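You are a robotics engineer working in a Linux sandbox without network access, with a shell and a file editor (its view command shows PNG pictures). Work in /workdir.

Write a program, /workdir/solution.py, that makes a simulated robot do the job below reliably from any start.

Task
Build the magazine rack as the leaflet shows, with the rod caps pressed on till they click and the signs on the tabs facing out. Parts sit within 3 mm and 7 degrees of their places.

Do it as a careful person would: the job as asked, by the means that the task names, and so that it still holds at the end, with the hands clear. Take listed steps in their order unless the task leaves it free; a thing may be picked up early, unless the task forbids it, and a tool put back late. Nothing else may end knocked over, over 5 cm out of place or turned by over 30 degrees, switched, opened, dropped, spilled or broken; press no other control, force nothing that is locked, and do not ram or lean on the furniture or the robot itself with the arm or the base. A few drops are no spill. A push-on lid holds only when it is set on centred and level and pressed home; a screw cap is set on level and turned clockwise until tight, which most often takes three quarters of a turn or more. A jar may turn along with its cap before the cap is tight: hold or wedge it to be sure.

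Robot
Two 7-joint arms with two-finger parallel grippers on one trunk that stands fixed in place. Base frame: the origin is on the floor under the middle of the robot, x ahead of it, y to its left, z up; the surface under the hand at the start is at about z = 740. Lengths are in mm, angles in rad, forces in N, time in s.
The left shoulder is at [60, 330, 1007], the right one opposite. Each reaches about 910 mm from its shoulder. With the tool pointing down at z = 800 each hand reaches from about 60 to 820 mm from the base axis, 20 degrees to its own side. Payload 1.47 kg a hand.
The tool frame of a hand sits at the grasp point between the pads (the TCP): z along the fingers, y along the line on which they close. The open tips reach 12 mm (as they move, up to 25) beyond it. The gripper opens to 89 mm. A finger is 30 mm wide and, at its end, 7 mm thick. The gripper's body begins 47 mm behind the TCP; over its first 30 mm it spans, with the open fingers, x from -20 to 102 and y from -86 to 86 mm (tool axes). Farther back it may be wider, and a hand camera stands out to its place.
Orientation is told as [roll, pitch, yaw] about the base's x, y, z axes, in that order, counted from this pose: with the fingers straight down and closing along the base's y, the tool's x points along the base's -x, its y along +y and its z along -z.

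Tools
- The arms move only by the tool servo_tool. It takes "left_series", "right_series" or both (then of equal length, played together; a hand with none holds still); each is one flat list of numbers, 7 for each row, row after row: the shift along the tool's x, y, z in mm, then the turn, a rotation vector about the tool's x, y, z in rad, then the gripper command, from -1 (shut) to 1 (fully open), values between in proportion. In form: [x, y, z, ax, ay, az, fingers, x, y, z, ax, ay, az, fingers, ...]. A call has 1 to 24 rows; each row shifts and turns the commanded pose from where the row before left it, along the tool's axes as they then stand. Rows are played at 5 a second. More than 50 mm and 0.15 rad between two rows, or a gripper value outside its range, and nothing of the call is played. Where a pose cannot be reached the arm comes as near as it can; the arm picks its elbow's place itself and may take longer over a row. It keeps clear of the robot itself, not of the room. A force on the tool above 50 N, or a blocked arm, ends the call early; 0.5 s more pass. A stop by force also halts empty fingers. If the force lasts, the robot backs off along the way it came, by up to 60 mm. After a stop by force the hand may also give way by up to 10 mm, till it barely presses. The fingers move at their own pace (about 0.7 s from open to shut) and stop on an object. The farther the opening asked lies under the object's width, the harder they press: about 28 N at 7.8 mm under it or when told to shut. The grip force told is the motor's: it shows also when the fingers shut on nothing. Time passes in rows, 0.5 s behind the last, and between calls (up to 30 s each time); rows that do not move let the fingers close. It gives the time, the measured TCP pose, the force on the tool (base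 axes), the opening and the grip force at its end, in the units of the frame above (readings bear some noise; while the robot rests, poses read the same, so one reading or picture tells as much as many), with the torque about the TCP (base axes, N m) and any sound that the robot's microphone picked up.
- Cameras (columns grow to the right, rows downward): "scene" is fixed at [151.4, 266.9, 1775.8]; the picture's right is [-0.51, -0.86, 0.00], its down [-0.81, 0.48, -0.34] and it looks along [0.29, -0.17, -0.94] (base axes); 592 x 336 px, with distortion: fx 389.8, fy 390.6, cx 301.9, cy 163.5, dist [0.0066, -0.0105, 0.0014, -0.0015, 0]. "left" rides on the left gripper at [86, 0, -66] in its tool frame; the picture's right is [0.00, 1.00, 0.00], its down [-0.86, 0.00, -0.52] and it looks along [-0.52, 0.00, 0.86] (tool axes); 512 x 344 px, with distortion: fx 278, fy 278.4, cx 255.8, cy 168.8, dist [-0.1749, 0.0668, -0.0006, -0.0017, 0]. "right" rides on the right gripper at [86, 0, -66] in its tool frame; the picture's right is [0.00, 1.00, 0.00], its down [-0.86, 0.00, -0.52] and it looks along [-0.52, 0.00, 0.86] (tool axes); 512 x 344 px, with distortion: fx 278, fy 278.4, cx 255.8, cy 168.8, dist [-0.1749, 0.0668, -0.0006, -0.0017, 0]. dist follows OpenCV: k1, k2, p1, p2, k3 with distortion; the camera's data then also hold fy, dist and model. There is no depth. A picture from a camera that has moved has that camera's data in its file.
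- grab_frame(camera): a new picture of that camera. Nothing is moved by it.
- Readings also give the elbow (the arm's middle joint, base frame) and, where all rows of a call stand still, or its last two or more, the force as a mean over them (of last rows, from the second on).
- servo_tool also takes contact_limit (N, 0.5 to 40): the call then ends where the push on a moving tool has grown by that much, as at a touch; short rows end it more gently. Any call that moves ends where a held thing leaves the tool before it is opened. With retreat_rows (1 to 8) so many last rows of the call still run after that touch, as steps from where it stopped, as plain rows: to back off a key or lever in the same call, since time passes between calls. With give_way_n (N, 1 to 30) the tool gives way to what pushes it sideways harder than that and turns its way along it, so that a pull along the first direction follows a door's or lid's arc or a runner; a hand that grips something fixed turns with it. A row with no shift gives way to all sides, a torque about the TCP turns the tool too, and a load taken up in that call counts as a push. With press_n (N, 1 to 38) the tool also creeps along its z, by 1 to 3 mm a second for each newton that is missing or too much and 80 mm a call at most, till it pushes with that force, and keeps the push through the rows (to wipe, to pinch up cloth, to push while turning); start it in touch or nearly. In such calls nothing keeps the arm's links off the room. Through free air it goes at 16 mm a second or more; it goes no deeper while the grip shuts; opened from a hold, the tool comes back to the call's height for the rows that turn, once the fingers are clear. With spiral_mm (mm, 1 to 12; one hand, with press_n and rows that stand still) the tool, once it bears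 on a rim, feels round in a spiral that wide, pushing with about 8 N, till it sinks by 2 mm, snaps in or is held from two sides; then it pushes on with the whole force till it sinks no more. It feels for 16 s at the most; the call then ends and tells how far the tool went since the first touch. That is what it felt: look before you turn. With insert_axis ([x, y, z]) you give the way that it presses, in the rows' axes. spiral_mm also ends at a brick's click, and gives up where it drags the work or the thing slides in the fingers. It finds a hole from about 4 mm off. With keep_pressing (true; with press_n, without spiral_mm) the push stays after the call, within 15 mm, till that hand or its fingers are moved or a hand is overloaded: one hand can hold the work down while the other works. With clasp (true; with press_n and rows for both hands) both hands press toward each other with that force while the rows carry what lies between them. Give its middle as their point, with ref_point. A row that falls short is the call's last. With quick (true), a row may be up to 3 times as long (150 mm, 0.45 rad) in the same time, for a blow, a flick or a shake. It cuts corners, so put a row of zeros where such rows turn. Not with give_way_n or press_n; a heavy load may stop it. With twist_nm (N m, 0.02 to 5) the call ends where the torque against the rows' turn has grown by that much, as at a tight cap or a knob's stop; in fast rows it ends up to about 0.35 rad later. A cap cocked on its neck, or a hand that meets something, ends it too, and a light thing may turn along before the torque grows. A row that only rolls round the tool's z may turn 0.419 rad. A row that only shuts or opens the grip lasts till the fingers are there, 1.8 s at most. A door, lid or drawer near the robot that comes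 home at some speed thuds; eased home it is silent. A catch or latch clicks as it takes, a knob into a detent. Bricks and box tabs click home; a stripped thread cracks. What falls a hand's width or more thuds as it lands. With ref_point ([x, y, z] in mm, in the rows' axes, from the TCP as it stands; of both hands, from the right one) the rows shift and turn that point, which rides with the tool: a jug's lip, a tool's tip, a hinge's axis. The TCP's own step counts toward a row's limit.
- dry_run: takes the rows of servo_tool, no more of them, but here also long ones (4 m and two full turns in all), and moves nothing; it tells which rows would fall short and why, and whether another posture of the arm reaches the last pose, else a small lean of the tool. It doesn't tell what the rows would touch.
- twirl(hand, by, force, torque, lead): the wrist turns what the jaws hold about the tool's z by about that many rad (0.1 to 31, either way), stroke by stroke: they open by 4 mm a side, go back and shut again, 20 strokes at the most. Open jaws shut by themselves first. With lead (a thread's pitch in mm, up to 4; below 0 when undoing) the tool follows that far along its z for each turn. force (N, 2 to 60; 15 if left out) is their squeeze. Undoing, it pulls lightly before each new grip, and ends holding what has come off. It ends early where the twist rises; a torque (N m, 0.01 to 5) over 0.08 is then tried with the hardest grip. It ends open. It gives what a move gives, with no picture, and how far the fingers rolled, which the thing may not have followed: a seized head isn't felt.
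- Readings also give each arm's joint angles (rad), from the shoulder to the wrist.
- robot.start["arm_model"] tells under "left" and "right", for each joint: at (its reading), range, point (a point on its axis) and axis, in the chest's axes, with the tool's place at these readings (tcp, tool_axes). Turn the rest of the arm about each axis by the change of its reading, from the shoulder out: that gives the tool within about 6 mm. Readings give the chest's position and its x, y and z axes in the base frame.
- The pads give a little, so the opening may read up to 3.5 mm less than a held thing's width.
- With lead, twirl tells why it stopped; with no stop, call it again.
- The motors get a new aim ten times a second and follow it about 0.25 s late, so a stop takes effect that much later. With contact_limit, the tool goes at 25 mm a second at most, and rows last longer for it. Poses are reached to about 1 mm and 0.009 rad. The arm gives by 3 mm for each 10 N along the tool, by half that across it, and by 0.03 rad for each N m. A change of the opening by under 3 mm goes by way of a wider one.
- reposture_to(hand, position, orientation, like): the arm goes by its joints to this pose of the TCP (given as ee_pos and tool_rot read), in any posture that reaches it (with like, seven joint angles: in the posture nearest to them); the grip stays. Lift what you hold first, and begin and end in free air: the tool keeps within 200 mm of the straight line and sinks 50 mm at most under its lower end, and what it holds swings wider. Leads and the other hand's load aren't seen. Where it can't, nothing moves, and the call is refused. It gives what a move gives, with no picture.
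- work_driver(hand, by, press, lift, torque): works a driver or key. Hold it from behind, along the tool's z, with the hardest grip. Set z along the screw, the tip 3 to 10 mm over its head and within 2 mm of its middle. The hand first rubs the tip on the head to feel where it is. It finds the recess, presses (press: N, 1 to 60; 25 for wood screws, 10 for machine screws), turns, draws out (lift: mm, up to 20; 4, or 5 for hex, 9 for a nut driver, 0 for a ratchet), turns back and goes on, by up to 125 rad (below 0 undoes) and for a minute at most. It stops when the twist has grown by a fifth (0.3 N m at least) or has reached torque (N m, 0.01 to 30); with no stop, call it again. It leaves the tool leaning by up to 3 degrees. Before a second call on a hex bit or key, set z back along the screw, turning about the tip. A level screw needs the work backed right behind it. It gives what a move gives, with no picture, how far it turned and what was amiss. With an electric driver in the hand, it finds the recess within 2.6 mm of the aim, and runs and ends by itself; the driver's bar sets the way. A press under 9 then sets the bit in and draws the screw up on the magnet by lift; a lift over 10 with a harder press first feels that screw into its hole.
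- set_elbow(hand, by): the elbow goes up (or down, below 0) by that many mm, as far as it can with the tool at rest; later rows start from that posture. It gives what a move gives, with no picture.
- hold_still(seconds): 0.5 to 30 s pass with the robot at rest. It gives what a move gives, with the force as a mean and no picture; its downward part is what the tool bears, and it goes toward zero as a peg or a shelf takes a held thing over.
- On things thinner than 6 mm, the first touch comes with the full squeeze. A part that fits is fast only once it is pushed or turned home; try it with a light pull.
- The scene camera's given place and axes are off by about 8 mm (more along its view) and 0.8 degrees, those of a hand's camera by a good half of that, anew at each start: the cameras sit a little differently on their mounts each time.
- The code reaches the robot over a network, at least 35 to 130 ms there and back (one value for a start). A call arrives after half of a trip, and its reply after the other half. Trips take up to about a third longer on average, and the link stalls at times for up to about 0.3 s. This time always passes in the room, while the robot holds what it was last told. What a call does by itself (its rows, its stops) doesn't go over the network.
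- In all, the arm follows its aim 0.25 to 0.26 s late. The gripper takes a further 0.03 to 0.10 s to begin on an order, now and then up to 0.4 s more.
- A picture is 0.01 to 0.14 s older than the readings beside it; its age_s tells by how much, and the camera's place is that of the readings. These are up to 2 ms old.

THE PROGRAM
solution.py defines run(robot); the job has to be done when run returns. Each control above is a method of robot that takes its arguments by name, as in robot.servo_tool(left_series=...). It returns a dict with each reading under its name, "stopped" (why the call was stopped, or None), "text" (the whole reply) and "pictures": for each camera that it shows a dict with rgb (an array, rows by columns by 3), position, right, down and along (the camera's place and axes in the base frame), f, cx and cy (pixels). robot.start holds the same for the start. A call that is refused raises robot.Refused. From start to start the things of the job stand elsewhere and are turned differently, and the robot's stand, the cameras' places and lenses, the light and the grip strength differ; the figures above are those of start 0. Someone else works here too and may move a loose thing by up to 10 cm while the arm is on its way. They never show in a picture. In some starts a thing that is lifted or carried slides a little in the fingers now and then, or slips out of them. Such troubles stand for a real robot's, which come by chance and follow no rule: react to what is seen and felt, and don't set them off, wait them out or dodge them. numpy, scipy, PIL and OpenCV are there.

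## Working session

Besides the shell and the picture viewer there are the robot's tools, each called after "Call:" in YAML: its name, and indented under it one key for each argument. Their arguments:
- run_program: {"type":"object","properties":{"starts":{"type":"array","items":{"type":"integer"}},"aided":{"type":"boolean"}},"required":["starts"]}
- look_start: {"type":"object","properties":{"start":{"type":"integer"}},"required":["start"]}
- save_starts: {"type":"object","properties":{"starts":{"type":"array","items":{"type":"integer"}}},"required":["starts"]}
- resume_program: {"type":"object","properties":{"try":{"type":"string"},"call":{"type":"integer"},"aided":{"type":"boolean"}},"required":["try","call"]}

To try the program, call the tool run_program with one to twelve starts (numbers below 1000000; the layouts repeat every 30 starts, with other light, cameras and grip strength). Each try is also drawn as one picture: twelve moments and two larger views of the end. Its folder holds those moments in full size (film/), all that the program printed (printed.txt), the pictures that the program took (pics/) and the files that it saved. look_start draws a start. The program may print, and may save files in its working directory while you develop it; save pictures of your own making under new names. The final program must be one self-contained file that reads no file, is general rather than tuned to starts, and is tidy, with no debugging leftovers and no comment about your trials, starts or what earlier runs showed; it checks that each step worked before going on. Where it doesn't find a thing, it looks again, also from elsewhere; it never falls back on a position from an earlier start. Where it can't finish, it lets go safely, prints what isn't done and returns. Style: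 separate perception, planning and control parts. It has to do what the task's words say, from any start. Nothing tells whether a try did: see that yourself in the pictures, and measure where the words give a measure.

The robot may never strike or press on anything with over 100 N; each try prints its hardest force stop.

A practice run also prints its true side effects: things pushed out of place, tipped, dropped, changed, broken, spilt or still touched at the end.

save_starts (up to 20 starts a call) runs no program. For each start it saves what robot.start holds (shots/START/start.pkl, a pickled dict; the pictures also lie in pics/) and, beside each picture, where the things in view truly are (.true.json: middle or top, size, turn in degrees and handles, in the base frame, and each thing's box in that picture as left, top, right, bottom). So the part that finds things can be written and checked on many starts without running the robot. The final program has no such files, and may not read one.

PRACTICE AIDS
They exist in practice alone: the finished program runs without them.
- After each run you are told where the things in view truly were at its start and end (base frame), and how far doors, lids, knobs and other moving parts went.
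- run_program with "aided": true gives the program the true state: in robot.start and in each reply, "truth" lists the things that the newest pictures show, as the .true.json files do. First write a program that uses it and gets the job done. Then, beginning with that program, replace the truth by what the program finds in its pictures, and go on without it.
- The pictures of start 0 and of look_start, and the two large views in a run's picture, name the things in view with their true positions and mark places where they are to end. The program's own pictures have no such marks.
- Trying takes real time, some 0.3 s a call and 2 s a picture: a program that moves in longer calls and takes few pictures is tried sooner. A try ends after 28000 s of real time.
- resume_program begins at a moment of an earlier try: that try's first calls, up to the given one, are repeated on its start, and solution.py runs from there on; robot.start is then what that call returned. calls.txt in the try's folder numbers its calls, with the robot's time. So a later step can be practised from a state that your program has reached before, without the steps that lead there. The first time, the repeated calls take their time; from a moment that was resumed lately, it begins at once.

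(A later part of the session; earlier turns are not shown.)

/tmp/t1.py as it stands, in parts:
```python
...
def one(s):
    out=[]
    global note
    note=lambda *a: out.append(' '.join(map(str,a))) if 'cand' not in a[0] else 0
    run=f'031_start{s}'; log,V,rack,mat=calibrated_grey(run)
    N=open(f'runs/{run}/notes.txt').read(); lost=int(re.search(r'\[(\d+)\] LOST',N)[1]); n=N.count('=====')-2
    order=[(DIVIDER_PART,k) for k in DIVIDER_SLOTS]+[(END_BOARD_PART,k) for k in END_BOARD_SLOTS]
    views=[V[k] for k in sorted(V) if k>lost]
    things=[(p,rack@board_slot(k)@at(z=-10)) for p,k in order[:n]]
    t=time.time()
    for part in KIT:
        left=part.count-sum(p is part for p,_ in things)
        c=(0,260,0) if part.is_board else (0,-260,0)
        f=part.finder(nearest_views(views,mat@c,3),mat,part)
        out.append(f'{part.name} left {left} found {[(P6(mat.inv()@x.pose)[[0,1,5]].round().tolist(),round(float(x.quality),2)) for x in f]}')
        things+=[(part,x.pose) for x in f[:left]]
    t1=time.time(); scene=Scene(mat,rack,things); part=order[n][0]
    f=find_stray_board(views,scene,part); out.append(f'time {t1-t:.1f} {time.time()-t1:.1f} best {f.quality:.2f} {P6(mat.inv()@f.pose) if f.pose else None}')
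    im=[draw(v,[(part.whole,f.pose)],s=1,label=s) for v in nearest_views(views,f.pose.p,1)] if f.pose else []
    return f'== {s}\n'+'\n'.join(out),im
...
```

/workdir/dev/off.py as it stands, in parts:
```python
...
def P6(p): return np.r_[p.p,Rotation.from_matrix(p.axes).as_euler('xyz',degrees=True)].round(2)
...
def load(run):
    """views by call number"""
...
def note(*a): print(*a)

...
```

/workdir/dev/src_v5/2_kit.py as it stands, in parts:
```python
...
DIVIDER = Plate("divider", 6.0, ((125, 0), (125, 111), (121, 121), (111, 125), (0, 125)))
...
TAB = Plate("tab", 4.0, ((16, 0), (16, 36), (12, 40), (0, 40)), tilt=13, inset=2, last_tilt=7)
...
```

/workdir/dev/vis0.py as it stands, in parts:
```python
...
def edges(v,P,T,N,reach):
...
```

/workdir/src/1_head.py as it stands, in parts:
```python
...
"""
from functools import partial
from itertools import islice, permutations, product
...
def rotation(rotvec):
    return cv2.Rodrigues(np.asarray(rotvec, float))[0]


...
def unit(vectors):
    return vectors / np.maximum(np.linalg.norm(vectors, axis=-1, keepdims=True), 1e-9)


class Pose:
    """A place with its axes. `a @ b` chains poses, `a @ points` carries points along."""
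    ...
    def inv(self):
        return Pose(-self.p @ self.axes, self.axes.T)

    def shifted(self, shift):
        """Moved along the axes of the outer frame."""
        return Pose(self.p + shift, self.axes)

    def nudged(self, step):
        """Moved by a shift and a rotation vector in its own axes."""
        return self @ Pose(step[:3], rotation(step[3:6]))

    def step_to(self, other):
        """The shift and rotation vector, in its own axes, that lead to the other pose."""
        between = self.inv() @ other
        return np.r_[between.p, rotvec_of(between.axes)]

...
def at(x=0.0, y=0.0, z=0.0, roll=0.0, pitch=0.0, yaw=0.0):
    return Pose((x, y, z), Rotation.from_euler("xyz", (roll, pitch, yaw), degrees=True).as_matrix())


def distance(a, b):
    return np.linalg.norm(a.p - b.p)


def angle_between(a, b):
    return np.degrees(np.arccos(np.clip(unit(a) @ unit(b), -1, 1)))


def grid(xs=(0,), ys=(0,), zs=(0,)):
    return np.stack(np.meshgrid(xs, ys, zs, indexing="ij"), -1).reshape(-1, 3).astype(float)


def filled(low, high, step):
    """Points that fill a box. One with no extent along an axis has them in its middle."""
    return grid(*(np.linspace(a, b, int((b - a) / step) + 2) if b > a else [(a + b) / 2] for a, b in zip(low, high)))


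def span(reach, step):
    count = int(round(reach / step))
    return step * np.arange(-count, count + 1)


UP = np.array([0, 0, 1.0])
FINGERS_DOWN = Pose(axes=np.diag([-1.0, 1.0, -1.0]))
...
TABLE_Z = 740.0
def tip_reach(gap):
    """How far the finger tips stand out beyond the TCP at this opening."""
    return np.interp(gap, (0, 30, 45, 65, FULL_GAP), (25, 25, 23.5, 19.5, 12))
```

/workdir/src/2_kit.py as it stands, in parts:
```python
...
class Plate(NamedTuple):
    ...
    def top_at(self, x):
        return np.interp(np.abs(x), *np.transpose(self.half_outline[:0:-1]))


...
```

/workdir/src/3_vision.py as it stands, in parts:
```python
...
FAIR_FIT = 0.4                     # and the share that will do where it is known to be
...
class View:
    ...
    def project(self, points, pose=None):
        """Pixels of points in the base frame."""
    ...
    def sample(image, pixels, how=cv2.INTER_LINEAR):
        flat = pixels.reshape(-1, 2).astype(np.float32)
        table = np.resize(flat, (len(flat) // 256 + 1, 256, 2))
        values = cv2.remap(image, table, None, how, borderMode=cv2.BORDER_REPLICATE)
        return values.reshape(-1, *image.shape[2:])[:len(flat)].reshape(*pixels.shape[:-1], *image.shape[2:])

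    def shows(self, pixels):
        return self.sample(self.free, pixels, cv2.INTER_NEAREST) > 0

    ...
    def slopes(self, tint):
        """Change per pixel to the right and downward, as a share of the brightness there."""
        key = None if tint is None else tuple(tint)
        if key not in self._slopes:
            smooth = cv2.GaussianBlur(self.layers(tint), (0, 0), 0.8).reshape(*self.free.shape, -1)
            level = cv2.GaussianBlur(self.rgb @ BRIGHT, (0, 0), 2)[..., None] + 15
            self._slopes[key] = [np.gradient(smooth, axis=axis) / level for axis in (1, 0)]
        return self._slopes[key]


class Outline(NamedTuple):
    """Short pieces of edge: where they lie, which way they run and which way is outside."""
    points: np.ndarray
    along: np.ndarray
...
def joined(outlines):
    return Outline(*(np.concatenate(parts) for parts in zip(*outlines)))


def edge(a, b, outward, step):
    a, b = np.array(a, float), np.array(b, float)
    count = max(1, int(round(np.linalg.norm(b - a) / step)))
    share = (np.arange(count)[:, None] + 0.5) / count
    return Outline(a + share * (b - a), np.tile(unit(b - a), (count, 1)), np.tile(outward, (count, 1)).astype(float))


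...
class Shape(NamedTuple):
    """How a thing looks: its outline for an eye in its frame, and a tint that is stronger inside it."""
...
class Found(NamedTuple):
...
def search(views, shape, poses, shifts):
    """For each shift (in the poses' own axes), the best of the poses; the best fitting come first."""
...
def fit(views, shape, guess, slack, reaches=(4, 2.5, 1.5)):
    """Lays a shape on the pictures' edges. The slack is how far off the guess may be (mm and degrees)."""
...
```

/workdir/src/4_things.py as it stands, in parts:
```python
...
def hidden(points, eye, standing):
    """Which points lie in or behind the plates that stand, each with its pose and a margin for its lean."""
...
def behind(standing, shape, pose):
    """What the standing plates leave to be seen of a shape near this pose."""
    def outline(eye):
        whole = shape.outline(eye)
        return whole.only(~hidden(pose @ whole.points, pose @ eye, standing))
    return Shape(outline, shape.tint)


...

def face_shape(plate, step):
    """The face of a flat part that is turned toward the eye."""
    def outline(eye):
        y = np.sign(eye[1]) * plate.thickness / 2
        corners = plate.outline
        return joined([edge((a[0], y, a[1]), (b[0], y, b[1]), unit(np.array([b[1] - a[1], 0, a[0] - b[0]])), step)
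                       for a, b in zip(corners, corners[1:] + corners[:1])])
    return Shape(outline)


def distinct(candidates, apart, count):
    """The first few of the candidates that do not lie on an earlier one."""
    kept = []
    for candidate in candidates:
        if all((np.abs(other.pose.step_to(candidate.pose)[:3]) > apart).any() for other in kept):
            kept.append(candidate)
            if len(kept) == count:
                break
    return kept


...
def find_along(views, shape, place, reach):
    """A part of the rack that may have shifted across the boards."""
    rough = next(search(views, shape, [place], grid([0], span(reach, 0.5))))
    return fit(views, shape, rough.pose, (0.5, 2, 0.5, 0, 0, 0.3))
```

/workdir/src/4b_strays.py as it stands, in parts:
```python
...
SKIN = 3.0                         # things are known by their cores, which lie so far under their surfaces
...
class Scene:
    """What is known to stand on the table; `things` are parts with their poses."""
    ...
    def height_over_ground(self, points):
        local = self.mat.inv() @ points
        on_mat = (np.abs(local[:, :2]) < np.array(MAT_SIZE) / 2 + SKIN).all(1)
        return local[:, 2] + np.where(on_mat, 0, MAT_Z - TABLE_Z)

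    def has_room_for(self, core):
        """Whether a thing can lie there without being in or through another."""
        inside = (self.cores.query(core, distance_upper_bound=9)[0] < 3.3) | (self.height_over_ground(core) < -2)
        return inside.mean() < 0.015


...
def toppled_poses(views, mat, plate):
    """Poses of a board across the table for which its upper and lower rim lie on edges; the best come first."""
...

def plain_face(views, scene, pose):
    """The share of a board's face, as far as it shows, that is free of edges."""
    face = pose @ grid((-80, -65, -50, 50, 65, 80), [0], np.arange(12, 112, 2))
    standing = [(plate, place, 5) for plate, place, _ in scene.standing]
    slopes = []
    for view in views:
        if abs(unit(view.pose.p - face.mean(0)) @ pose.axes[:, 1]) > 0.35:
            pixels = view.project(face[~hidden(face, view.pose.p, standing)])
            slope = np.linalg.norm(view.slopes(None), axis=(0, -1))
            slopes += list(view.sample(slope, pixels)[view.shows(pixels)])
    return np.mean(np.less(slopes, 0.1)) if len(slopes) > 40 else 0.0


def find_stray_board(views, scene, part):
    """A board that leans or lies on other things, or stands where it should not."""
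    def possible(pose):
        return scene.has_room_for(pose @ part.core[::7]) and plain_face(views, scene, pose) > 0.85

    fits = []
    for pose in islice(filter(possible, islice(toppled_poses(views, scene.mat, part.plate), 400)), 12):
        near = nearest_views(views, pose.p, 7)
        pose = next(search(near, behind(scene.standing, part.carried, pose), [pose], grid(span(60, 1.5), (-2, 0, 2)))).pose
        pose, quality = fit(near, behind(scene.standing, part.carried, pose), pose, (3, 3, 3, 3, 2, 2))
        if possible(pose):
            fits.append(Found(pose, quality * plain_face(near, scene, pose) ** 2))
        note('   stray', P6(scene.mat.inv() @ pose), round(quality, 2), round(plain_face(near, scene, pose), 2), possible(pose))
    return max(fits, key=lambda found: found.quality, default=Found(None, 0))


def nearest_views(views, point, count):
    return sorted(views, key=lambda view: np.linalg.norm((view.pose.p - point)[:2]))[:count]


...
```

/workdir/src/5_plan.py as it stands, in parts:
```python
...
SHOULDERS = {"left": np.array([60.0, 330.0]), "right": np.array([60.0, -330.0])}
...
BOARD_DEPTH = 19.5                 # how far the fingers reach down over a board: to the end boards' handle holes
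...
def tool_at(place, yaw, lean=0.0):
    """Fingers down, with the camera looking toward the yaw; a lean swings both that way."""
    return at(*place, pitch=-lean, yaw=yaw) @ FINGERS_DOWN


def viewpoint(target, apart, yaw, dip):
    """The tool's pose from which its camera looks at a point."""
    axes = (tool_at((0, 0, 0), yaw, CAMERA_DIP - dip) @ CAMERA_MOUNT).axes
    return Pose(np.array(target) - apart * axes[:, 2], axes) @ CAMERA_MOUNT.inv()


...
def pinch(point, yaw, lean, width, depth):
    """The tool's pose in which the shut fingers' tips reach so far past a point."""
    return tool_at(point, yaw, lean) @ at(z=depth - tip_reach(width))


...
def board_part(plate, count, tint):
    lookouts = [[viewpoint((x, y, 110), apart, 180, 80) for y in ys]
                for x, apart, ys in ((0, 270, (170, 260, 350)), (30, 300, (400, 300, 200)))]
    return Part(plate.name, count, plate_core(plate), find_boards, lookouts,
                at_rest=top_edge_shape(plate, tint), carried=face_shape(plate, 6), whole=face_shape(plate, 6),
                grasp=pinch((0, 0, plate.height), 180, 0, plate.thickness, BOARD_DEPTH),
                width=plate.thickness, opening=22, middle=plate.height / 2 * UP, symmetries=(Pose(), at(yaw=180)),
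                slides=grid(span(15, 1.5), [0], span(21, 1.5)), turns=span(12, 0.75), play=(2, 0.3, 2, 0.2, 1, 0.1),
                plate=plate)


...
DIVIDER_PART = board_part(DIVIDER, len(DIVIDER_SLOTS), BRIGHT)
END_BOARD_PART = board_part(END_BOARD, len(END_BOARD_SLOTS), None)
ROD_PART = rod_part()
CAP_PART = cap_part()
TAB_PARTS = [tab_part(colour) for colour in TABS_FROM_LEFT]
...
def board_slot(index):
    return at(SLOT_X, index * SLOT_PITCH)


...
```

View /tmp/a.png

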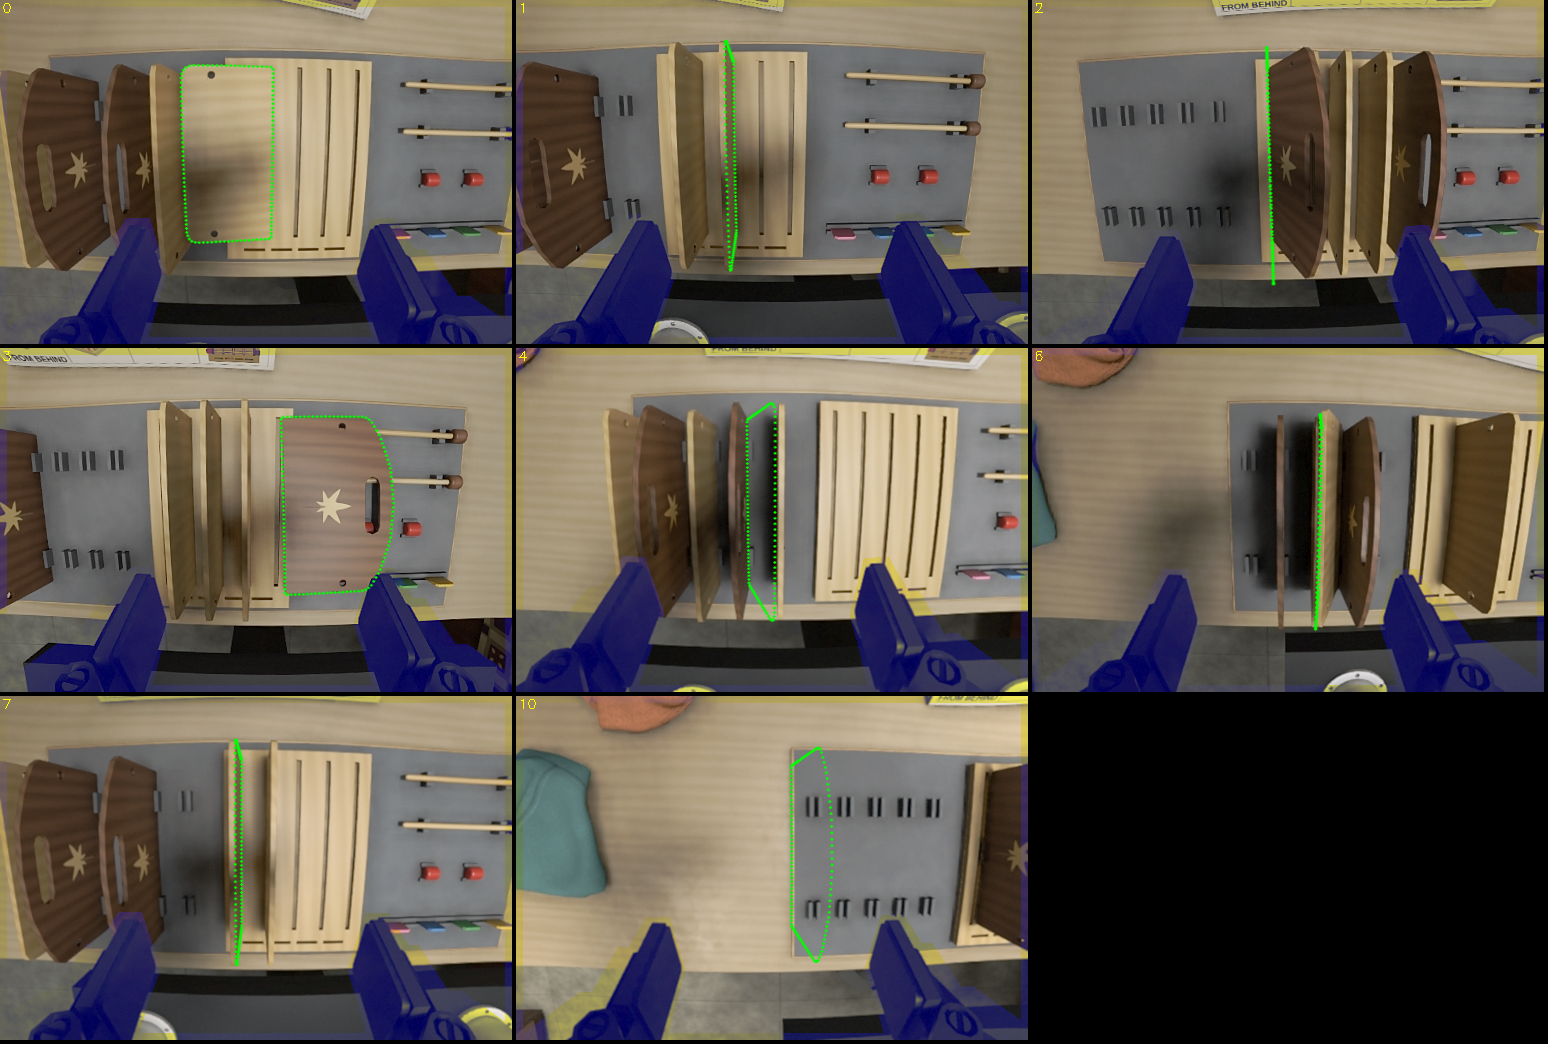

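```bash
cd /workdir && python3 - <<'E'
p='src/4_things.py'; s=open(p).read()
a=s.index('def face_shape'); b=s.index('def distinct')
s=s[:a]+'''def face_shape(plate, step, with_rim=False):
    """The face of a flat part that is turned toward the eye, and if asked the rim where that shows."""
    corners = np.insert(np.array(plate.outline, float), 1, 0, axis=1)

    def outline(eye):
        near = np.array([0, np.sign(eye[1]) * plate.thickness / 2, 0])
        pieces = []
        for a, b in zip(corners, np.roll(corners, -1, 0)):
            outward = unit(np.cross(a - b, (0, -1, 0))) * -1
            pieces.append(edge(a + near, b + near, outward, step))
            if with_rim and unit(eye - (a + b) / 2) @ outward > 0.5:
                pieces.append(edge(a - near, b - near, -unit(near), step))
        return joined(pieces)
    return Shape(outline)


'''+s[b:]
s=s.replace("outward = unit(np.cross(a - b, (0, -1, 0))) * -1","outward = unit(np.cross((0, 1, 0), b - a))")
open(p,'w').write(s)
p='src/5_plan.py'; s=open(p).read()
s=s.replace("carried=face_shape(plate, 6), whole=face_shape(plate, 6),","carried=face_shape(plate, 6), whole=face_shape(plate, 8, True),")
open(p,'w').write(s)
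p='src/4b_strays.py'; s=open(p).read()
a=s.index('def plain_face'); b=s.index('def nearest_views')
s=s[:a]+'''def plain_face(views, scene, pose):
    """The share of a board's face, as far as it shows, that looks like wood and is free of edges."""
    face = pose @ grid((-80, -65, -50, 50, 65, 80), [0], np.arange(12, 112, 2))
    standing = [(plate, place, 5) for plate, place, _ in scene.standing]
    plain = []
    for view in views:
        if abs(unit(view.pose.p - face.mean(0)) @ pose.axes[:, 1]) > 0.3:
            pixels = view.project(face[~hidden(face, view.pose.p, standing)])
            pixels = pixels[view.shows(pixels)]
            red, _, blue = view.sample(view.rgb, pixels).T
            plain += list((view.sample(view.steepness, pixels) < 0.1) & (red > 1.12 * blue))
    return np.mean(plain) if len(plain) > 40 else 0.0


def find_stray_board(views, scene, part):
    """A board that leans or lies on other things, or stands where it should not."""
    def possible(pose):
        return scene.has_room_for(pose @ part.core[::7]) and plain_face(views, scene, pose) > 0.8

    fits = []
    for pose in islice(filter(possible, islice(toppled_poses(views, scene.mat, part.plate), 400)), 12):
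        near, shape = nearest_views(views, pose @ part.middle, 7), behind(scene.standing, part.whole, pose)
        pose = next(search(near, shape, [pose], grid(span(60, 1.5), (-2, 0, 2)))).pose
        for _ in range(2):
            pose, quality = fit(near, behind(scene.standing, part.whole, pose), pose, (3, 3, 3, 3, 2, 2))
        if possible(pose):
            fits.append(Found(pose, quality * plain_face(near, scene, pose)))
        note('   stray', P6(scene.mat.inv() @ pose), round(quality, 2), round(plain_face(near, scene, pose), 2), possible(pose))
    return max(fits, key=lambda found: found.quality, default=Found(None, 0))


'''+s[b:]
s+='''
def leaning(views, part, seated):
    """The pose of a board in its slot, where it has some play; None if its top is not to be seen."""
    found = find_along(views, part.at_rest, seated, 19)
    lean = seated.step_to(found.pose)[1] / part.plate.height
    return seated.nudged((0, 0, 0, -lean, 0, 0)) if found.quality > FAIR_FIT else None

'''
open(p,'w').write(s)
p='src/3_vision.py'; s=open(p).read()
s=s.replace('''        return self._slopes[key]
''','''        return self._slopes[key]

    @cached_property
    def steepness(self):
        return np.linalg.norm(self.slopes(None), axis=(0, -1))
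''')
open(p,'w').write(s)
p='src/1_head.py'; s=open(p).read()
s=s.replace("from functools import partial","from functools import cache, cached_property, partial")
open(p,'w').write(s)
p='/tmp/t1.py'; s=open(p).read()
s=s.replace("    t=time.time()\n","""    L=[leaning(nearest_views(views,q.p,3),p,q) for p,q in things]; out.append('leans '+str([l and P6(l)[3] for l in L])); things=[(p,l) for (p,q),l in zip(things,L) if l]
    t=time.time()\n""")
s=s.replace("        out.append(f'{part.name} left","        if part.is_board: out.append(f'{part.name} left")
s=s.replace("if 'cand' not in a[0] else 0","if 'cand' not in a[0] and a[2]>.42 else 0")
open(p,'w').write(s)
E
python3 - <<'E'
exec(open('/workdir/dev/off.py').read())
o=face_shape(DIVIDER,60).outline(np.array([0,100,300.])); print(np.c_[o.points,o.outward][[0,4,8,-1]])
E
python3 /tmp/t1.py 2>&1 | cut -c1-200
```

```text
[[ 125.      3.     27.75    1.      0.      0.  ]
 [  83.25    3.    125.      0.     -0.      1.  ]
 [-116.      3.    123.     -0.37    0.      0.93]
 [  93.75    3.      0.      0.      0.     -1.  ]]
== 0
leans []
divider left 3 found [([0.0, 355.0, -0.0], 0.97), ([1.0, 171.0, 0.0], 0.72)]
end board left 2 found [([0.0, 211.0, -0.0], 0.92), ([-0.0, 307.0, -0.0], 0.85)]
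   stray [ 12.43 -44.09  18.18 -29.37   0.14  -0.05] 0.52 0.81 True
   stray [-21.5  127.93  32.06  96.92   0.07  -0.02] 0.44 0.96 False
   stray [ 12.02  37.96  21.35 -81.07   0.24   0.09] 0.84 1.0 True
   stray [ 11.9  161.4   40.73  98.88   0.21   0.07] 0.78 1.0 True
time 3.2 14.6 best 0.84 [ 12.02  37.96  21.35 -81.07   0.24   0.09]
== 1
leans [np.float64(0.17)]
divider left 2 found [([-0.0, 355.0, 0.0], 0.95)]
end board left 2 found [([-1.0, 211.0, -0.0], 0.86), ([-1.0, 307.0, -0.0], 0.81)]
   stray [  8.28 -80.87  31.05 -35.18  -0.19  -0.03] 0.44 0.84 True
   stray [ 11.46 -43.25  16.82 -16.32   0.78  -0.29] 0.45 0.88 True
   stray [10.41 35.43 17.21 20.5  -0.03 -0.04] 0.51 0.93 False
   stray [12.22  0.13 10.36  3.94 -0.05 -0.05] 0.7 0.99 True
   stray [13.14  0.51 10.9   1.44  0.25 -0.11] 0.43 0.96 True
   stray [ 10.86   2.47  14.98 -18.22   0.1    0.05] 0.63 0.85 False
time 3.0 15.4 best 0.69 [12.22  0.13 10.36  3.94 -0.05 -0.05]
== 2
leans [None, np.float64(-0.09), np.float64(-0.14), np.float64(0.01)]
divider left 1 found []
end board left 1 found []
   stray [12.76 85.79 19.22 23.76  0.12  0.01] 0.58 1.0 True
time 3.0 15.1 best 0.58 [12.76 85.79 19.22 23.76  0.12  0.01]
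== 3
leans [np.float64(0.06), np.float64(-0.04), np.float64(0.1)]
divider left 0 found []
end board left 2 found [([-2.0, 307.0, 0.0], 0.86)]
   stray [  9.79 -91.27  37.26  90.63   3.8    2.09] 0.72 0.99 True
time 3.5 17.8 best 0.71 [  9.79 -91.27  37.26  90.63   3.8    2.09]
== 4
leans []
divider left 3 found [([-6.0, 259.0, -0.0], 0.99), ([-1.0, 355.0, -0.0], 0.97), ([-0.0, 163.0, 0.0], 0.83)]
end board left 2 found [([-1.0, 211.0, -0.0], 0.96), ([-1.0, 307.0, -0.0], 0.86)]
   stray [  0.25 184.11   1.68   9.73   0.08   0.05] 0.75 0.0 False
time 3.1 12.8 best 0.34 [ 18.4  -80.57  22.15 -31.62   0.02  -0.02]
== 6
leans [np.float64(0.04)]
divider left 2 found []
end board left 2 found [([0.0, 211.0, 0.0], 0.88), ([-2.0, 307.0, 0.0], 0.84)]
   stray [  2.82 253.61   8.41  -4.19  -0.09  -0.06] 0.61 0.83 True
   stray [  1.16 252.81   3.55  -6.56   0.24   0.04] 0.51 0.97 True
   stray [  5.86 229.67  13.07 -15.26   0.09  -0.08] 0.61 0.88 True
   stray [ 13.93 -44.54  17.96 -29.7    0.48  -0.09] 0.52 0.83 True
time 2.8 14.6 best 0.54 [  5.86 229.67  13.07 -15.26   0.09  -0.08]
== 7
leans [np.float64(0.11)]
divider left 2 found [([-0.0, 355.0, -0.0], 0.97)]
end board left 2 found [([0.0, 211.0, 0.0], 0.86), ([-1.0, 307.0, -0.0], 0.81)]
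   stray [12.32 84.01 10.07  0.07  0.11 -0.04] 0.78 0.97 True
   stray [15.12 77.76 14.68 16.78  0.03 -0.02] 0.6 0.82 False
   stray [ 13.43 -85.75  18.54 -34.26   0.22  -0.06] 0.55 0.81 True
time 3.9 15.5 best 0.76 [12.32 84.01 10.07  0.07  0.11 -0.04]
== 10
leans [np.float64(-0.14), np.float64(-0.05), np.float64(0.2), np.float64(0.03)]
divider left 0 found []
end board left 1 found []
   stray [17.17 84.25 19.92  4.34 -0.28  0.42] 0.59 0.91 True
time 3.3 13.4 best 0.54 [17.17 84.25 19.92  4.34 -0.28  0.42]
```

```bash
cd /workdir && grep -h "dry_r" runs/028*/trace.txt runs/029*/trace.txt runs/030*/trace.txt | cut -c1-420 | awk '{k=($0~/short|false|False|no/); if(c[k]++<2) print}'; python3 - <<'E'
import pickle,glob
seen=set()
for f in glob.glob('/workdir/runs/0[23][089]*/log.pk'):
    if f.split('/')[3][:3] not in('028','029','030'): continue
    for n,k,r in pickle.load(open(f,'rb')):
        if n=='dry_run' and not isinstance(r,str):
            key=str(r['every row is in reach'])
            if key not in seen: seen.add(key); print({a:(b if a!='text' else '') for a,b in r.items()})
E
```

```text
(no output)
```

```bash
cd /workdir && ls runs/02[5689]* runs/030* -d; grep -l "dry_r" runs/*/trace.txt runs/*/calls.txt | head; grep -rh "every row" runs/*/notes.txt runs/*/printed.txt runs/*/trace.txt | cut -c1-600 | awk '{k=($0~/short|False/); if(c[k]++<2) print}'
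```

```text
runs/025_start28
runs/026_start22
runs/028_start28
runs/029_start22
runs/030_start22
runs/026_start22/trace.txt
runs/026_start22/calls.txt
{'stopped': None, 'text': 'every row is in reach', 'every row is in reach': ''}
44 dry_r  every row is in reach
```

```bash
cd /workdir && grep -h "dry_r" runs/026_start22/trace.txt | cut -c1-500; cat runs/026_start22/notes.txt | cut -c1-300 | tail -20; sed -n '/^def EXTRA/,/development hooks/p' runs/026_start22/solution.py | head -50
```

```text
43 dry_r  left hand would fall short: row 2, 3 (row 2: the arm is stretched; short by 292.0 mm and 0.0 rad; another posture of the arm reaches the last pose)
44 dry_r  every row is in reach
[25] ===== extra
def EXTRA(self):
    L,R=self.left,self.right
    self.travel(R,self.rack@viewpoint((0,60,330),330,90,12))
    self.travel(L,self.rack@tool_at((0,60,250),270))
    for g in (0,22,40,89):
        L.open_to(g,rest=4); R.look()
    L.open_to(22)
    L.go(self.rack@tool_at((0,60,250),180),rest=2); R.look()
    L.go(self.rack@tool_at((0,60,170),180),rest=2); R.look()
    L.go(self.rack@tool_at((0,60,170),270),rest=2); R.look()
    rep=self.link.call('dry_run',left_series=L.rows([L.aim,L.aim.shifted((0,0,50)),L.aim.shifted((600,0,50)),L.aim.shifted((-300,0,50))]))
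    print({k:v for k,v in rep.items() if k!='pictures'})
    rep=self.link.call('dry_run',left_series=L.rows([L.aim,L.aim.shifted((0,0,50))]))
    print({k:v for k,v in rep.items() if k!='pictures'})
    self.stand_clear=lambda:0


# ===== development hooks =====
```

```bash
cd /workdir && cat > src/5b_rescue.py <<'E'
# ---------------------------------------------------------------------------------------------
# Planning: getting back a part that is out of its place
# ---------------------------------------------------------------------------------------------

STANDOFF = 45.0                    # from so far a hand comes along its fingers
FREE_HEIGHT = 175.0                # nothing stands higher over the base
RETREATS = {"left": tool_at((400, 600, TABLE_Z + 340), 180), "right": tool_at((450, -600, TABLE_Z + 340), 90)}
SURVEYS = {side: [viewpoint((-30, y, 0), 380, 180, 70) if k % 2 else viewpoint((-40, y, 0), 400, 180, 90)
                  for k, y in enumerate(ys)]
           for side, ys in (("left", range(420, -61, -80)), ("right", range(-140, -381, -80)))}


def balls(low, high, radius):
    """Balls (x, y, z, radius) that fill a box."""
    centres = filled(np.add(low, radius), np.subtract(high, radius), 1.3 * radius)
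    return np.c_[centres, np.full(len(centres), radius)]


@cache
def hand_balls(gap):
    """The fingers, the gripper's body, its camera and the wrist, in the tool's frame."""
    tip, half = tip_reach(gap), gap / 2
    finger = np.concatenate([balls((-15.5, half, tip - 16), (15.5, half + 6.5, tip), 3.25),
                             balls((-15.5, half, tip - 46), (15.5, half + 12.5, tip - 12), 6.25),
                             balls((-18, half, tip - 66), (18, half + 28, tip - 42), 11),
                             balls((-18, half, tip - 90), (18, half + 50, tip - 58), 14)])
    return np.concatenate([finger, finger * (1, -1, 1, 1),
                           balls((-31, -55, -160), (38, 55, -43), 15), balls((-60, -22, -127), (-20, 22, -80), 14),
                           balls((25, -25, -133), (113, 25, -55), 16), balls((-62, -62, -400), (62, 62, -160), 62)])


def hand_at(tool, gap):
    hand = hand_balls(round(gap))
    return np.c_[tool @ hand[:, :3], hand[:, 3]]


def attitude_of(side, tool):
    """A tool's tilt from the vertical, its heading as the wrist must count it, and the wrist's turn."""
    axis = tool.axes[:, 2]
    tilt = unit(np.cross(axis, UP)) * np.arccos(np.clip(-axis[2], -1, 1))
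    heading = Pose(axes=rotation(-tilt) @ tool.axes @ FINGERS_DOWN.axes).yaw
    dx, dy = (tool.p - 200 * axis)[:2] - SHOULDERS[side]
    azimuth = np.degrees(np.arctan2(dy, dx))
    wrist = (heading - azimuth) % 360
    return tilt, azimuth + wrist, wrist - 180


def high_way(side, start, end, load, floor):
    """Poses from over the start to over the end, with the hand and the points of its load above a floor."""
    first, last = (np.r_[tool.p, *attitude_of(side, tool)[:2]] for tool in (start, end))
    way = []
    for values in np.linspace(first, last, 9):
        tool = Pose(values[:3], rotation(values[3:6])) @ tool_at((0, 0, 0), values[6])
        hand = hand_at(tool, 40)
        lowest = np.r_[hand[:, 2] - hand[:, 3], (tool @ load)[:, 2]].min()
        way.append(tool.shifted(max(0.0, floor - lowest) * UP))
    return way


class Pick(NamedTuple):
    """A way to take a part: the tool in the part's frame as it comes and once it has shut."""
    tool: Pose
    grasp: Pose
    width: float
    opening: float
    cost: float = 0.0
    grounded: bool = False         # whether the finger tips go down to what the part lies on


def usual_picks(part):
    for symmetry, lift, opening in product(part.symmetries, (0, 3, 6), (part.opening, part.width + 7)):
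        grasp = symmetry @ part.grasp @ at(z=-lift)
        yield Pick(grasp, grasp, part.width, opening, lift / 6 + (opening < part.opening) - 1)


def rim_picks(plate, scoops=span(50, 16.7), depths=(BOARD_DEPTH, 12, 7), plays=(8, 3.5)):
    """Pads on both faces of a board. One that lies flat is scooped: the fingers come at an angle to it."""
    spots = [spot for x in span(90, 45) for spot in ((x, plate.top_at(x), 0), (x, 0, 180))]
    spots += [(side * plate.length / 2, z, side * 90) for side in (-1, 1) for z in (30, 60, 90)]
    half = plate.thickness / 2
    for (x, z, inward), slant, flip in product(spots, span(50, 25), (180, 0)):
        rim = at(x, 0, z, pitch=inward + slant) @ tool_at((0, 0, 0), flip)
        lever = np.hypot(x, z - plate.height / 2)
        for scoop, depth, play in product(np.radians(scoops), depths, plays):
            sine, cosine = abs(np.sin(scoop)), np.cos(scoop)
            near = half * cosine + play + 15 * abs(np.tan(np.radians(slant))) * sine
            far = (half + play + depth * sine) / cosine
            shift = (0, np.sign(scoop) * (far - near) / 2, depth - tip_reach(near + far))
            yield Pick(rim.nudged((0, 0, 0, scoop, 0, 0)) @ Pose(shift), rim @ Pose((0, 0, depth - tip_reach(0))),
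                       plate.thickness, near + far,
                       3 * abs(scoop) + (BOARD_DEPTH - depth) / 5 + abs(slant) / 40 + (8 - play) / 4 + lever / 80)


def flat_picks(plate):
    """Pads on two opposite edges of a small plate that lies flat, with a corner of each down to the ground."""
    for face, turn, corner, lean, flip in product((0, 180), (0, 90, 180, 270), (-6, 5, 15), (0, 15, 30), (0, 180)):
        width = plate.height if turn % 180 else plate.length
        flat = at(z=plate.height / 2, yaw=face) @ at(roll=-90) @ at(yaw=turn + 90)
        pads = flat @ at(corner, 0, 0.6 - plate.thickness / 2, pitch=lean) @ at(x=-15)
        grasp = pads @ pinch((0, 0, 0), flip, 0, width, 0)
        yield Pick(grasp, grasp, width, width + 13, lean / 10 + (corner != 15) / 2, grounded=True)


def picks_of(part):
    return [*usual_picks(part), *(rim_picks(part.plate) if part.is_board else flat_picks(TAB) if part.plate else ())]


def usual_hold(part, grasp):
    """The part's pose in the tool's frame if the grasp is much like its usual one, else None."""
    for symmetry in part.symmetries:
        usual = symmetry @ part.grasp
        if distance(usual, grasp) < 14 and np.abs(usual.axes - grasp.axes).max() < 0.1:
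            return grasp.inv() @ symmetry
    return None


def hands_apart(first, second, margin):
    """Whether two hands can hold a part at once, both from above."""
    if not 35 < angle_between(first.grasp.axes[:, 2], second.grasp.axes[:, 2]) < 160:
        return False
    one, other = (hand_at(pick.grasp, pick.opening) for pick in (first, second))
    return (distance_matrix(one[:, :3], other[:, :3]) - one[:, 3:] - other[:, 3]).min() > margin


def final_takes(part, pick):
    """The usual grasps in which the other hand can take a part over."""
    grasps = [symmetry @ part.grasp @ at(z=-2 if part.is_board else -4) for symmetry in part.symmetries]
    takes = [Pick(grasp, grasp, part.width, 40 if part.is_board else 46) for grasp in grasps]
    return [take for take in takes if part.plate and hands_apart(pick, take, 12 if part.is_board else 1.5)]


def passing_takes(part, pick):
    """The grasps in which the other hand can take a board over so as to give it back in the usual one."""
    def awkwardness(take):
        angles = [angle_between(take.grasp.axes[:, 2], other.axes[:, 2]) for other in (pick.grasp, part.grasp)]
        return take.cost + sum(abs(angle - 70) for angle in angles) / 30

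    takes = sorted(rim_picks(part.plate, [0], [BOARD_DEPTH + 2], [17]), key=awkwardness)
    return islice((take for take in takes if hands_apart(pick, take, 12) and final_takes(part, take)), 6)


def meeting_place(left_grasp, right_grasp, point, yaw):
    """The pose of a part that both hands hold from above, each from its own side."""
    left, right = left_grasp.axes[:, 2], right_grasp.axes[:, 2]
    y, z = unit(right - left), -unit(left + right)
    return at(*point, yaw=yaw) @ Pose((left_grasp.p + right_grasp.p) / 2, np.c_[np.cross(y, z), y, z]).inv()


def room_to_come(scene, tool, gap):
    """The least room that a hand has on its way down and then along its fingers to a pose."""
    before = tool @ Pose((0, 0, -STANDOFF))
    poses = [*(tool @ Pose((0, 0, -back)) for back in (3, 12, 26)), *(before.shifted(k * UP) for k in range(0, 150, 20))]
    room = np.inf
    for pose in poses:
        room = min(room, scene.clearance(hand_at(pose, gap)))
        if room < 1:
            break
    return room


def ranked_picks(scene, part, pose, worker):
    """The ways to take a stray part, as (cost, side of the hand, pick); the easiest come first."""
    options = []
    for pick in picks_of(part):
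        tool = pose @ pick.tool
        tilt = angle_between(tool.axes[:, 2], -UP)
        if tilt < 80:
            options.append((pick.cost + tilt / 45, pick))
    roomy = ((cost + max(0.0, 5 - room) / 2, pick) for cost, pick in sorted(options, key=lambda option: option[0])
             if (room := room_to_come(scene, pose @ pick.tool, pick.opening)) > 1)
    ranked = []
    for cost, pick in islice(roomy, 60):
        for side in SHOULDERS:
            if side == worker:
                passing = 0 if usual_hold(part, pick.grasp) else 3
            else:
                passing = 1.5 if final_takes(part, pick) else np.inf if part.is_board else 3
            wrist = abs(attitude_of(side, pose @ pick.tool)[2])
            if wrist < 160 and passing < np.inf:
                ranked.append((cost + passing + (wrist / 140) ** 4, side, pick))
    return sorted(ranked, key=lambda option: option[0])


E
python3 - <<'E'
p='/workdir/src/4b_strays.py'; s=open(p).read()
s=s.replace('''    def has_room_for(self, core):''','''    def clearance(self, balls):
        """The least gap between balls and the things, the ground, the leaflet or what lies off the board's ends."""
        centres, radii = balls[:, :3], balls[:, 3]
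        x, y, z = (self.mat.inv() @ centres).T
        gaps = [self.cores.query(centres, distance_upper_bound=80)[0] - SKIN, self.height_over_ground(centres),
                np.maximum(240 - x, z - 250), np.maximum(480 - np.abs(y), z - 110)]
        return (np.min(gaps, axis=0) - radii).min()

    def free_spot(self):
        """The point of the project board, right of the base, that has most room around it."""
        spots = self.mat @ grid(span(100, 10), span(70, 10) - 265, [8])
        return spots[self.cores.query(spots)[0].argmax()] - 8 * UP

    def has_room_for(self, core):''')
open(p,'w').write(s)
E
cat > /tmp/t2.py <<'E'
exec(open('dev/off.py').read())
rack=at(465,60,769); mat=rack@at(z=-20)
def rest(skip=()):
    T=[(DIVIDER_PART,mat@at(y=y)) for y in (163,259,355)]+[(END_BOARD_PART,mat@at(y=y)) for y in (211,307)]
    T+=[(ROD_PART,mat@at(x,-350,18)) for x in (50,120)]+[(CAP_PART,mat@at(-25,y,11)) for y in (-311,-230)]
    T+=[(p,mat@at(-110,y,0,yaw=90)) for p,y in zip(TAB_PARTS,(-291,-165,-354,-228))]
    return [t for k,t in enumerate(T) if k not in skip]
def slot(k,lean=0): return (END_BOARD_PART if abs(k)==2 else DIVIDER_PART, rack@board_slot(k)@at(z=-10,roll=lean))
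full=[slot(k) for k in range(-2,3)]
cases={'0':(DIVIDER_PART,(12,38,21.4,-81,0,0),rest([1])),
 '2':(END_BOARD_PART,(12.8,85.8,19.2,23.8,0,0),rest(range(5))+[slot(1,7),slot(0),slot(-1),slot(-2)]),
 '3':(END_BOARD_PART,(9.8,-91.3,37.3,90.6,3.8,2),rest(range(4))+[slot(1),slot(0),slot(-1)]),
 'flat on base':(DIVIDER_PART,(12,0,23,90,0,0),rest([1])),
 'flat on forks':(END_BOARD_PART,(5,150,15,-90,0,0),rest(range(5))+[slot(1),slot(0),slot(-1),slot(-2)]),
 'tab mat':(TAB_PARTS[0],(-140,-200,2,90,0,70),rest(list(range(10)))+full),
 'tab mat2':(TAB_PARTS[0],(-60,-250,2,-90,0,20),rest(list(range(10)))+full),
 'tab gap':(TAB_PARTS[0],(-134,21,22,90,0,90),rest(list(range(10)))+full),
 'tab strip':(TAB_PARTS[0],(-128,21,22,90,0,-90),rest(list(range(10)))+full),
 'rod':(ROD_PART,(10,-330,11,-2,0,10),rest([5])),
 'cap':(CAP_PART,(10,-270,11,0,40,50),rest([7])),}
for n,(part,p,T) in cases.items():
    t=time.time(); pose=mat@at(*p); sc=Scene(mat,rack,T+[(part,pose)])
    R=ranked_picks(sc,part,pose,'right' if part is ROD_PART else 'left'); print(n,len(R),f'{time.time()-t:.1f}s')
    for c,side,k in R[:3]:
        tl=pose@k.tool; print('   ',round(c,1),side,'grasp',P6(k.grasp@FINGERS_DOWN).round(),'open',round(k.opening),'axis',tl.axes[:,2],'at',(mat.inv()@tl.p).round(),'w',round(attitude_of(side,tl)[2]),'room',round(room_to_come(sc,tl,k.opening),1),len(final_takes(part,k)))
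E
python3 /tmp/t2.py
```

```text
0 89 10.6s
    6.1 right grasp [-130.    0.   90. -180.   90.    0.] open 37 axis [ 0.83  0.09 -0.54] at [-113.  125.   45.] w 9 room 9.0 2
    6.7 right grasp [-130.    0.   92.   -0.   65.  180.] open 30 axis [ 0.87 -0.35 -0.35] at [-117.  128.   39.] w -20 room 4.0 2
    7.1 right grasp [-130.    0.   90. -180.   90.    0.] open 19 axis [ 0.96  0.04 -0.28] at [-117.  126.   40.] w 4 room 4.3 2
2 60 0.7s
    -0.5 left grasp [  0.   0. 166.   0.   0. 180.] open 22 axis [ 0.    0.4  -0.91] at [ 13.  19. 171.] w 38 room 8.0 0
    0.0 left grasp [  0.   0. 168.   0.   0. 180.] open 22 axis [ 0.    0.4  -0.91] at [ 13.  18. 173.] w 39 room 8.0 0
    0.5 left grasp [  0.   0. 172.   0.   0. 180.] open 22 axis [ 0.    0.4  -0.91] at [ 13.  17. 176.] w 39 room 8.0 0
3 74 3.2s
    4.6 left grasp [  0.   0. 166.   0.   0. 180.] open 50 axis [-0.07  0.65 -0.76] at [  16. -241.   48.] w 56 room 9.0 0
    5.1 left grasp [  0.   0. 166.   0.   0.   0.] open 50 axis [-0.07  0.65 -0.76] at [  16. -241.   48.] w -124 room 9.0 0
    5.6 right grasp [-130.    0.   30.    0.  -90.    0.] open 28 axis [ 0.94  0.04 -0.35] at [-118. -126.   50.] w 23 room 8.2 2
flat on base 60 8.8s
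    5.8 left grasp [  0.   0. 138.   0.   0. 180.] open 41 axis [-0.    0.64 -0.77] at [  12. -124.   39.] w 51 room 7.0 0
    5.9 left grasp [  0.   0. 130.   0.   0. 180.] open 39 axis [-0.    0.64 -0.77] at [  12. -117.   36.] w 51 room 4.0 0
    6.2 left grasp [  0.   0. 130.   0.   0. 180.] open 50 axis [-0.    0.64 -0.77] at [  12. -115.   35.] w 51 room 1.2 0
flat on forks 76 6.8s
    8.1 left grasp [  0.   0. 178.   0.   0. 180.] open 35 axis [ 0.   -0.64 -0.77] at [  5. 315.  33.] w -23 room 2.8 0
    8.2 left grasp [  0.   0. 178.   0.   0. 180.] open 24 axis [ 0.   -0.64 -0.77] at [  5. 317.  33.] w -23 room 4.8 0
    8.8 left grasp [  0.   0. 173.   0.   0. 180.] open 30 axis [ 0.   -0.64 -0.77] at [  5. 311.  31.] w -22 room 1.7 0
tab mat 42 0.5s
    3.5 left grasp [ 10.  23.  20. -90.  -0.   0.] open 53 axis [-0. -0. -1.] at [-118. -197.   25.] w -52 room 5.7 0
    3.5 left grasp [ 21.  23.  20. -90.  -0.   0.] open 53 axis [-0. -0. -1.] at [-114. -187.   25.] w -52 room 5.7 0
    4.2 right grasp [  0.  23.  20.  90.   0. 180.] open 53 axis [-0. -0. -1.] at [-121. -207.   25.] w 37 room 2.6 0
tab mat2 57 1.1s
    1.5 right grasp [ -0. -23.  20. -90.  -0. 180.] open 53 axis [ 0. -0. -1.] at [ -67. -231.   25.] w -5 room 5.7 1
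    1.5 right grasp [ -0. -23.  20. -90.  -0. 180.] open 53 axis [ 0. -0. -1.] at [ -67. -231.   25.] w -5 room 5.7 1
    3.1 left grasp [ -0. -23.  20. -90.  -0. 180.] open 53 axis [ 0. -0. -1.] at [ -67. -231.   25.] w 76 room 5.7 1
tab gap 0 0.1s
tab strip 30 0.3s
    3.2 left grasp [ -0.   7.  46.   0. -13. -90.] open 48 axis [ 0.97  0.   -0.22] at [-174.   21.   29.] w 82 room 1.3 0
    3.3 left grasp [ -0.   8.  49.   0. -13. -90.] open 48 axis [ 0.97  0.   -0.22] at [-177.   21.   30.] w 82 room 2.0 0
    4.0 right grasp [ -0.  23.  41. -90.  90.   0.] open 45 axis [ 0.  0. -1.] at [-169.   21.   45.] w 120 room 7.9 0
rod 0 0.1s
cap 24 0.8s
    2.7 right grasp [-15.  19.  15.  45.  -6. -96.] open 40 axis [ 0.16 -0.02 -0.99] at [  -6. -259.   32.] w 119 room 5.9 0
    2.8 right grasp [-10.  19.  18.  30.  -7. -94.] open 40 axis [-0.   -0.22 -0.98] at [  -3. -255.   32.] w 117 room 5.4 0
    3.2 right grasp [-17.  20.  17.  45.  -6. -96.] open 40 axis [ 0.16 -0.02 -0.99] at [  -7. -259.   35.] w 119 room 8.6 0<sys>:0: UserWarning: Gimbal lock detected. Setting third angle to zero since it is not possible to uniquely determine all angles.
```

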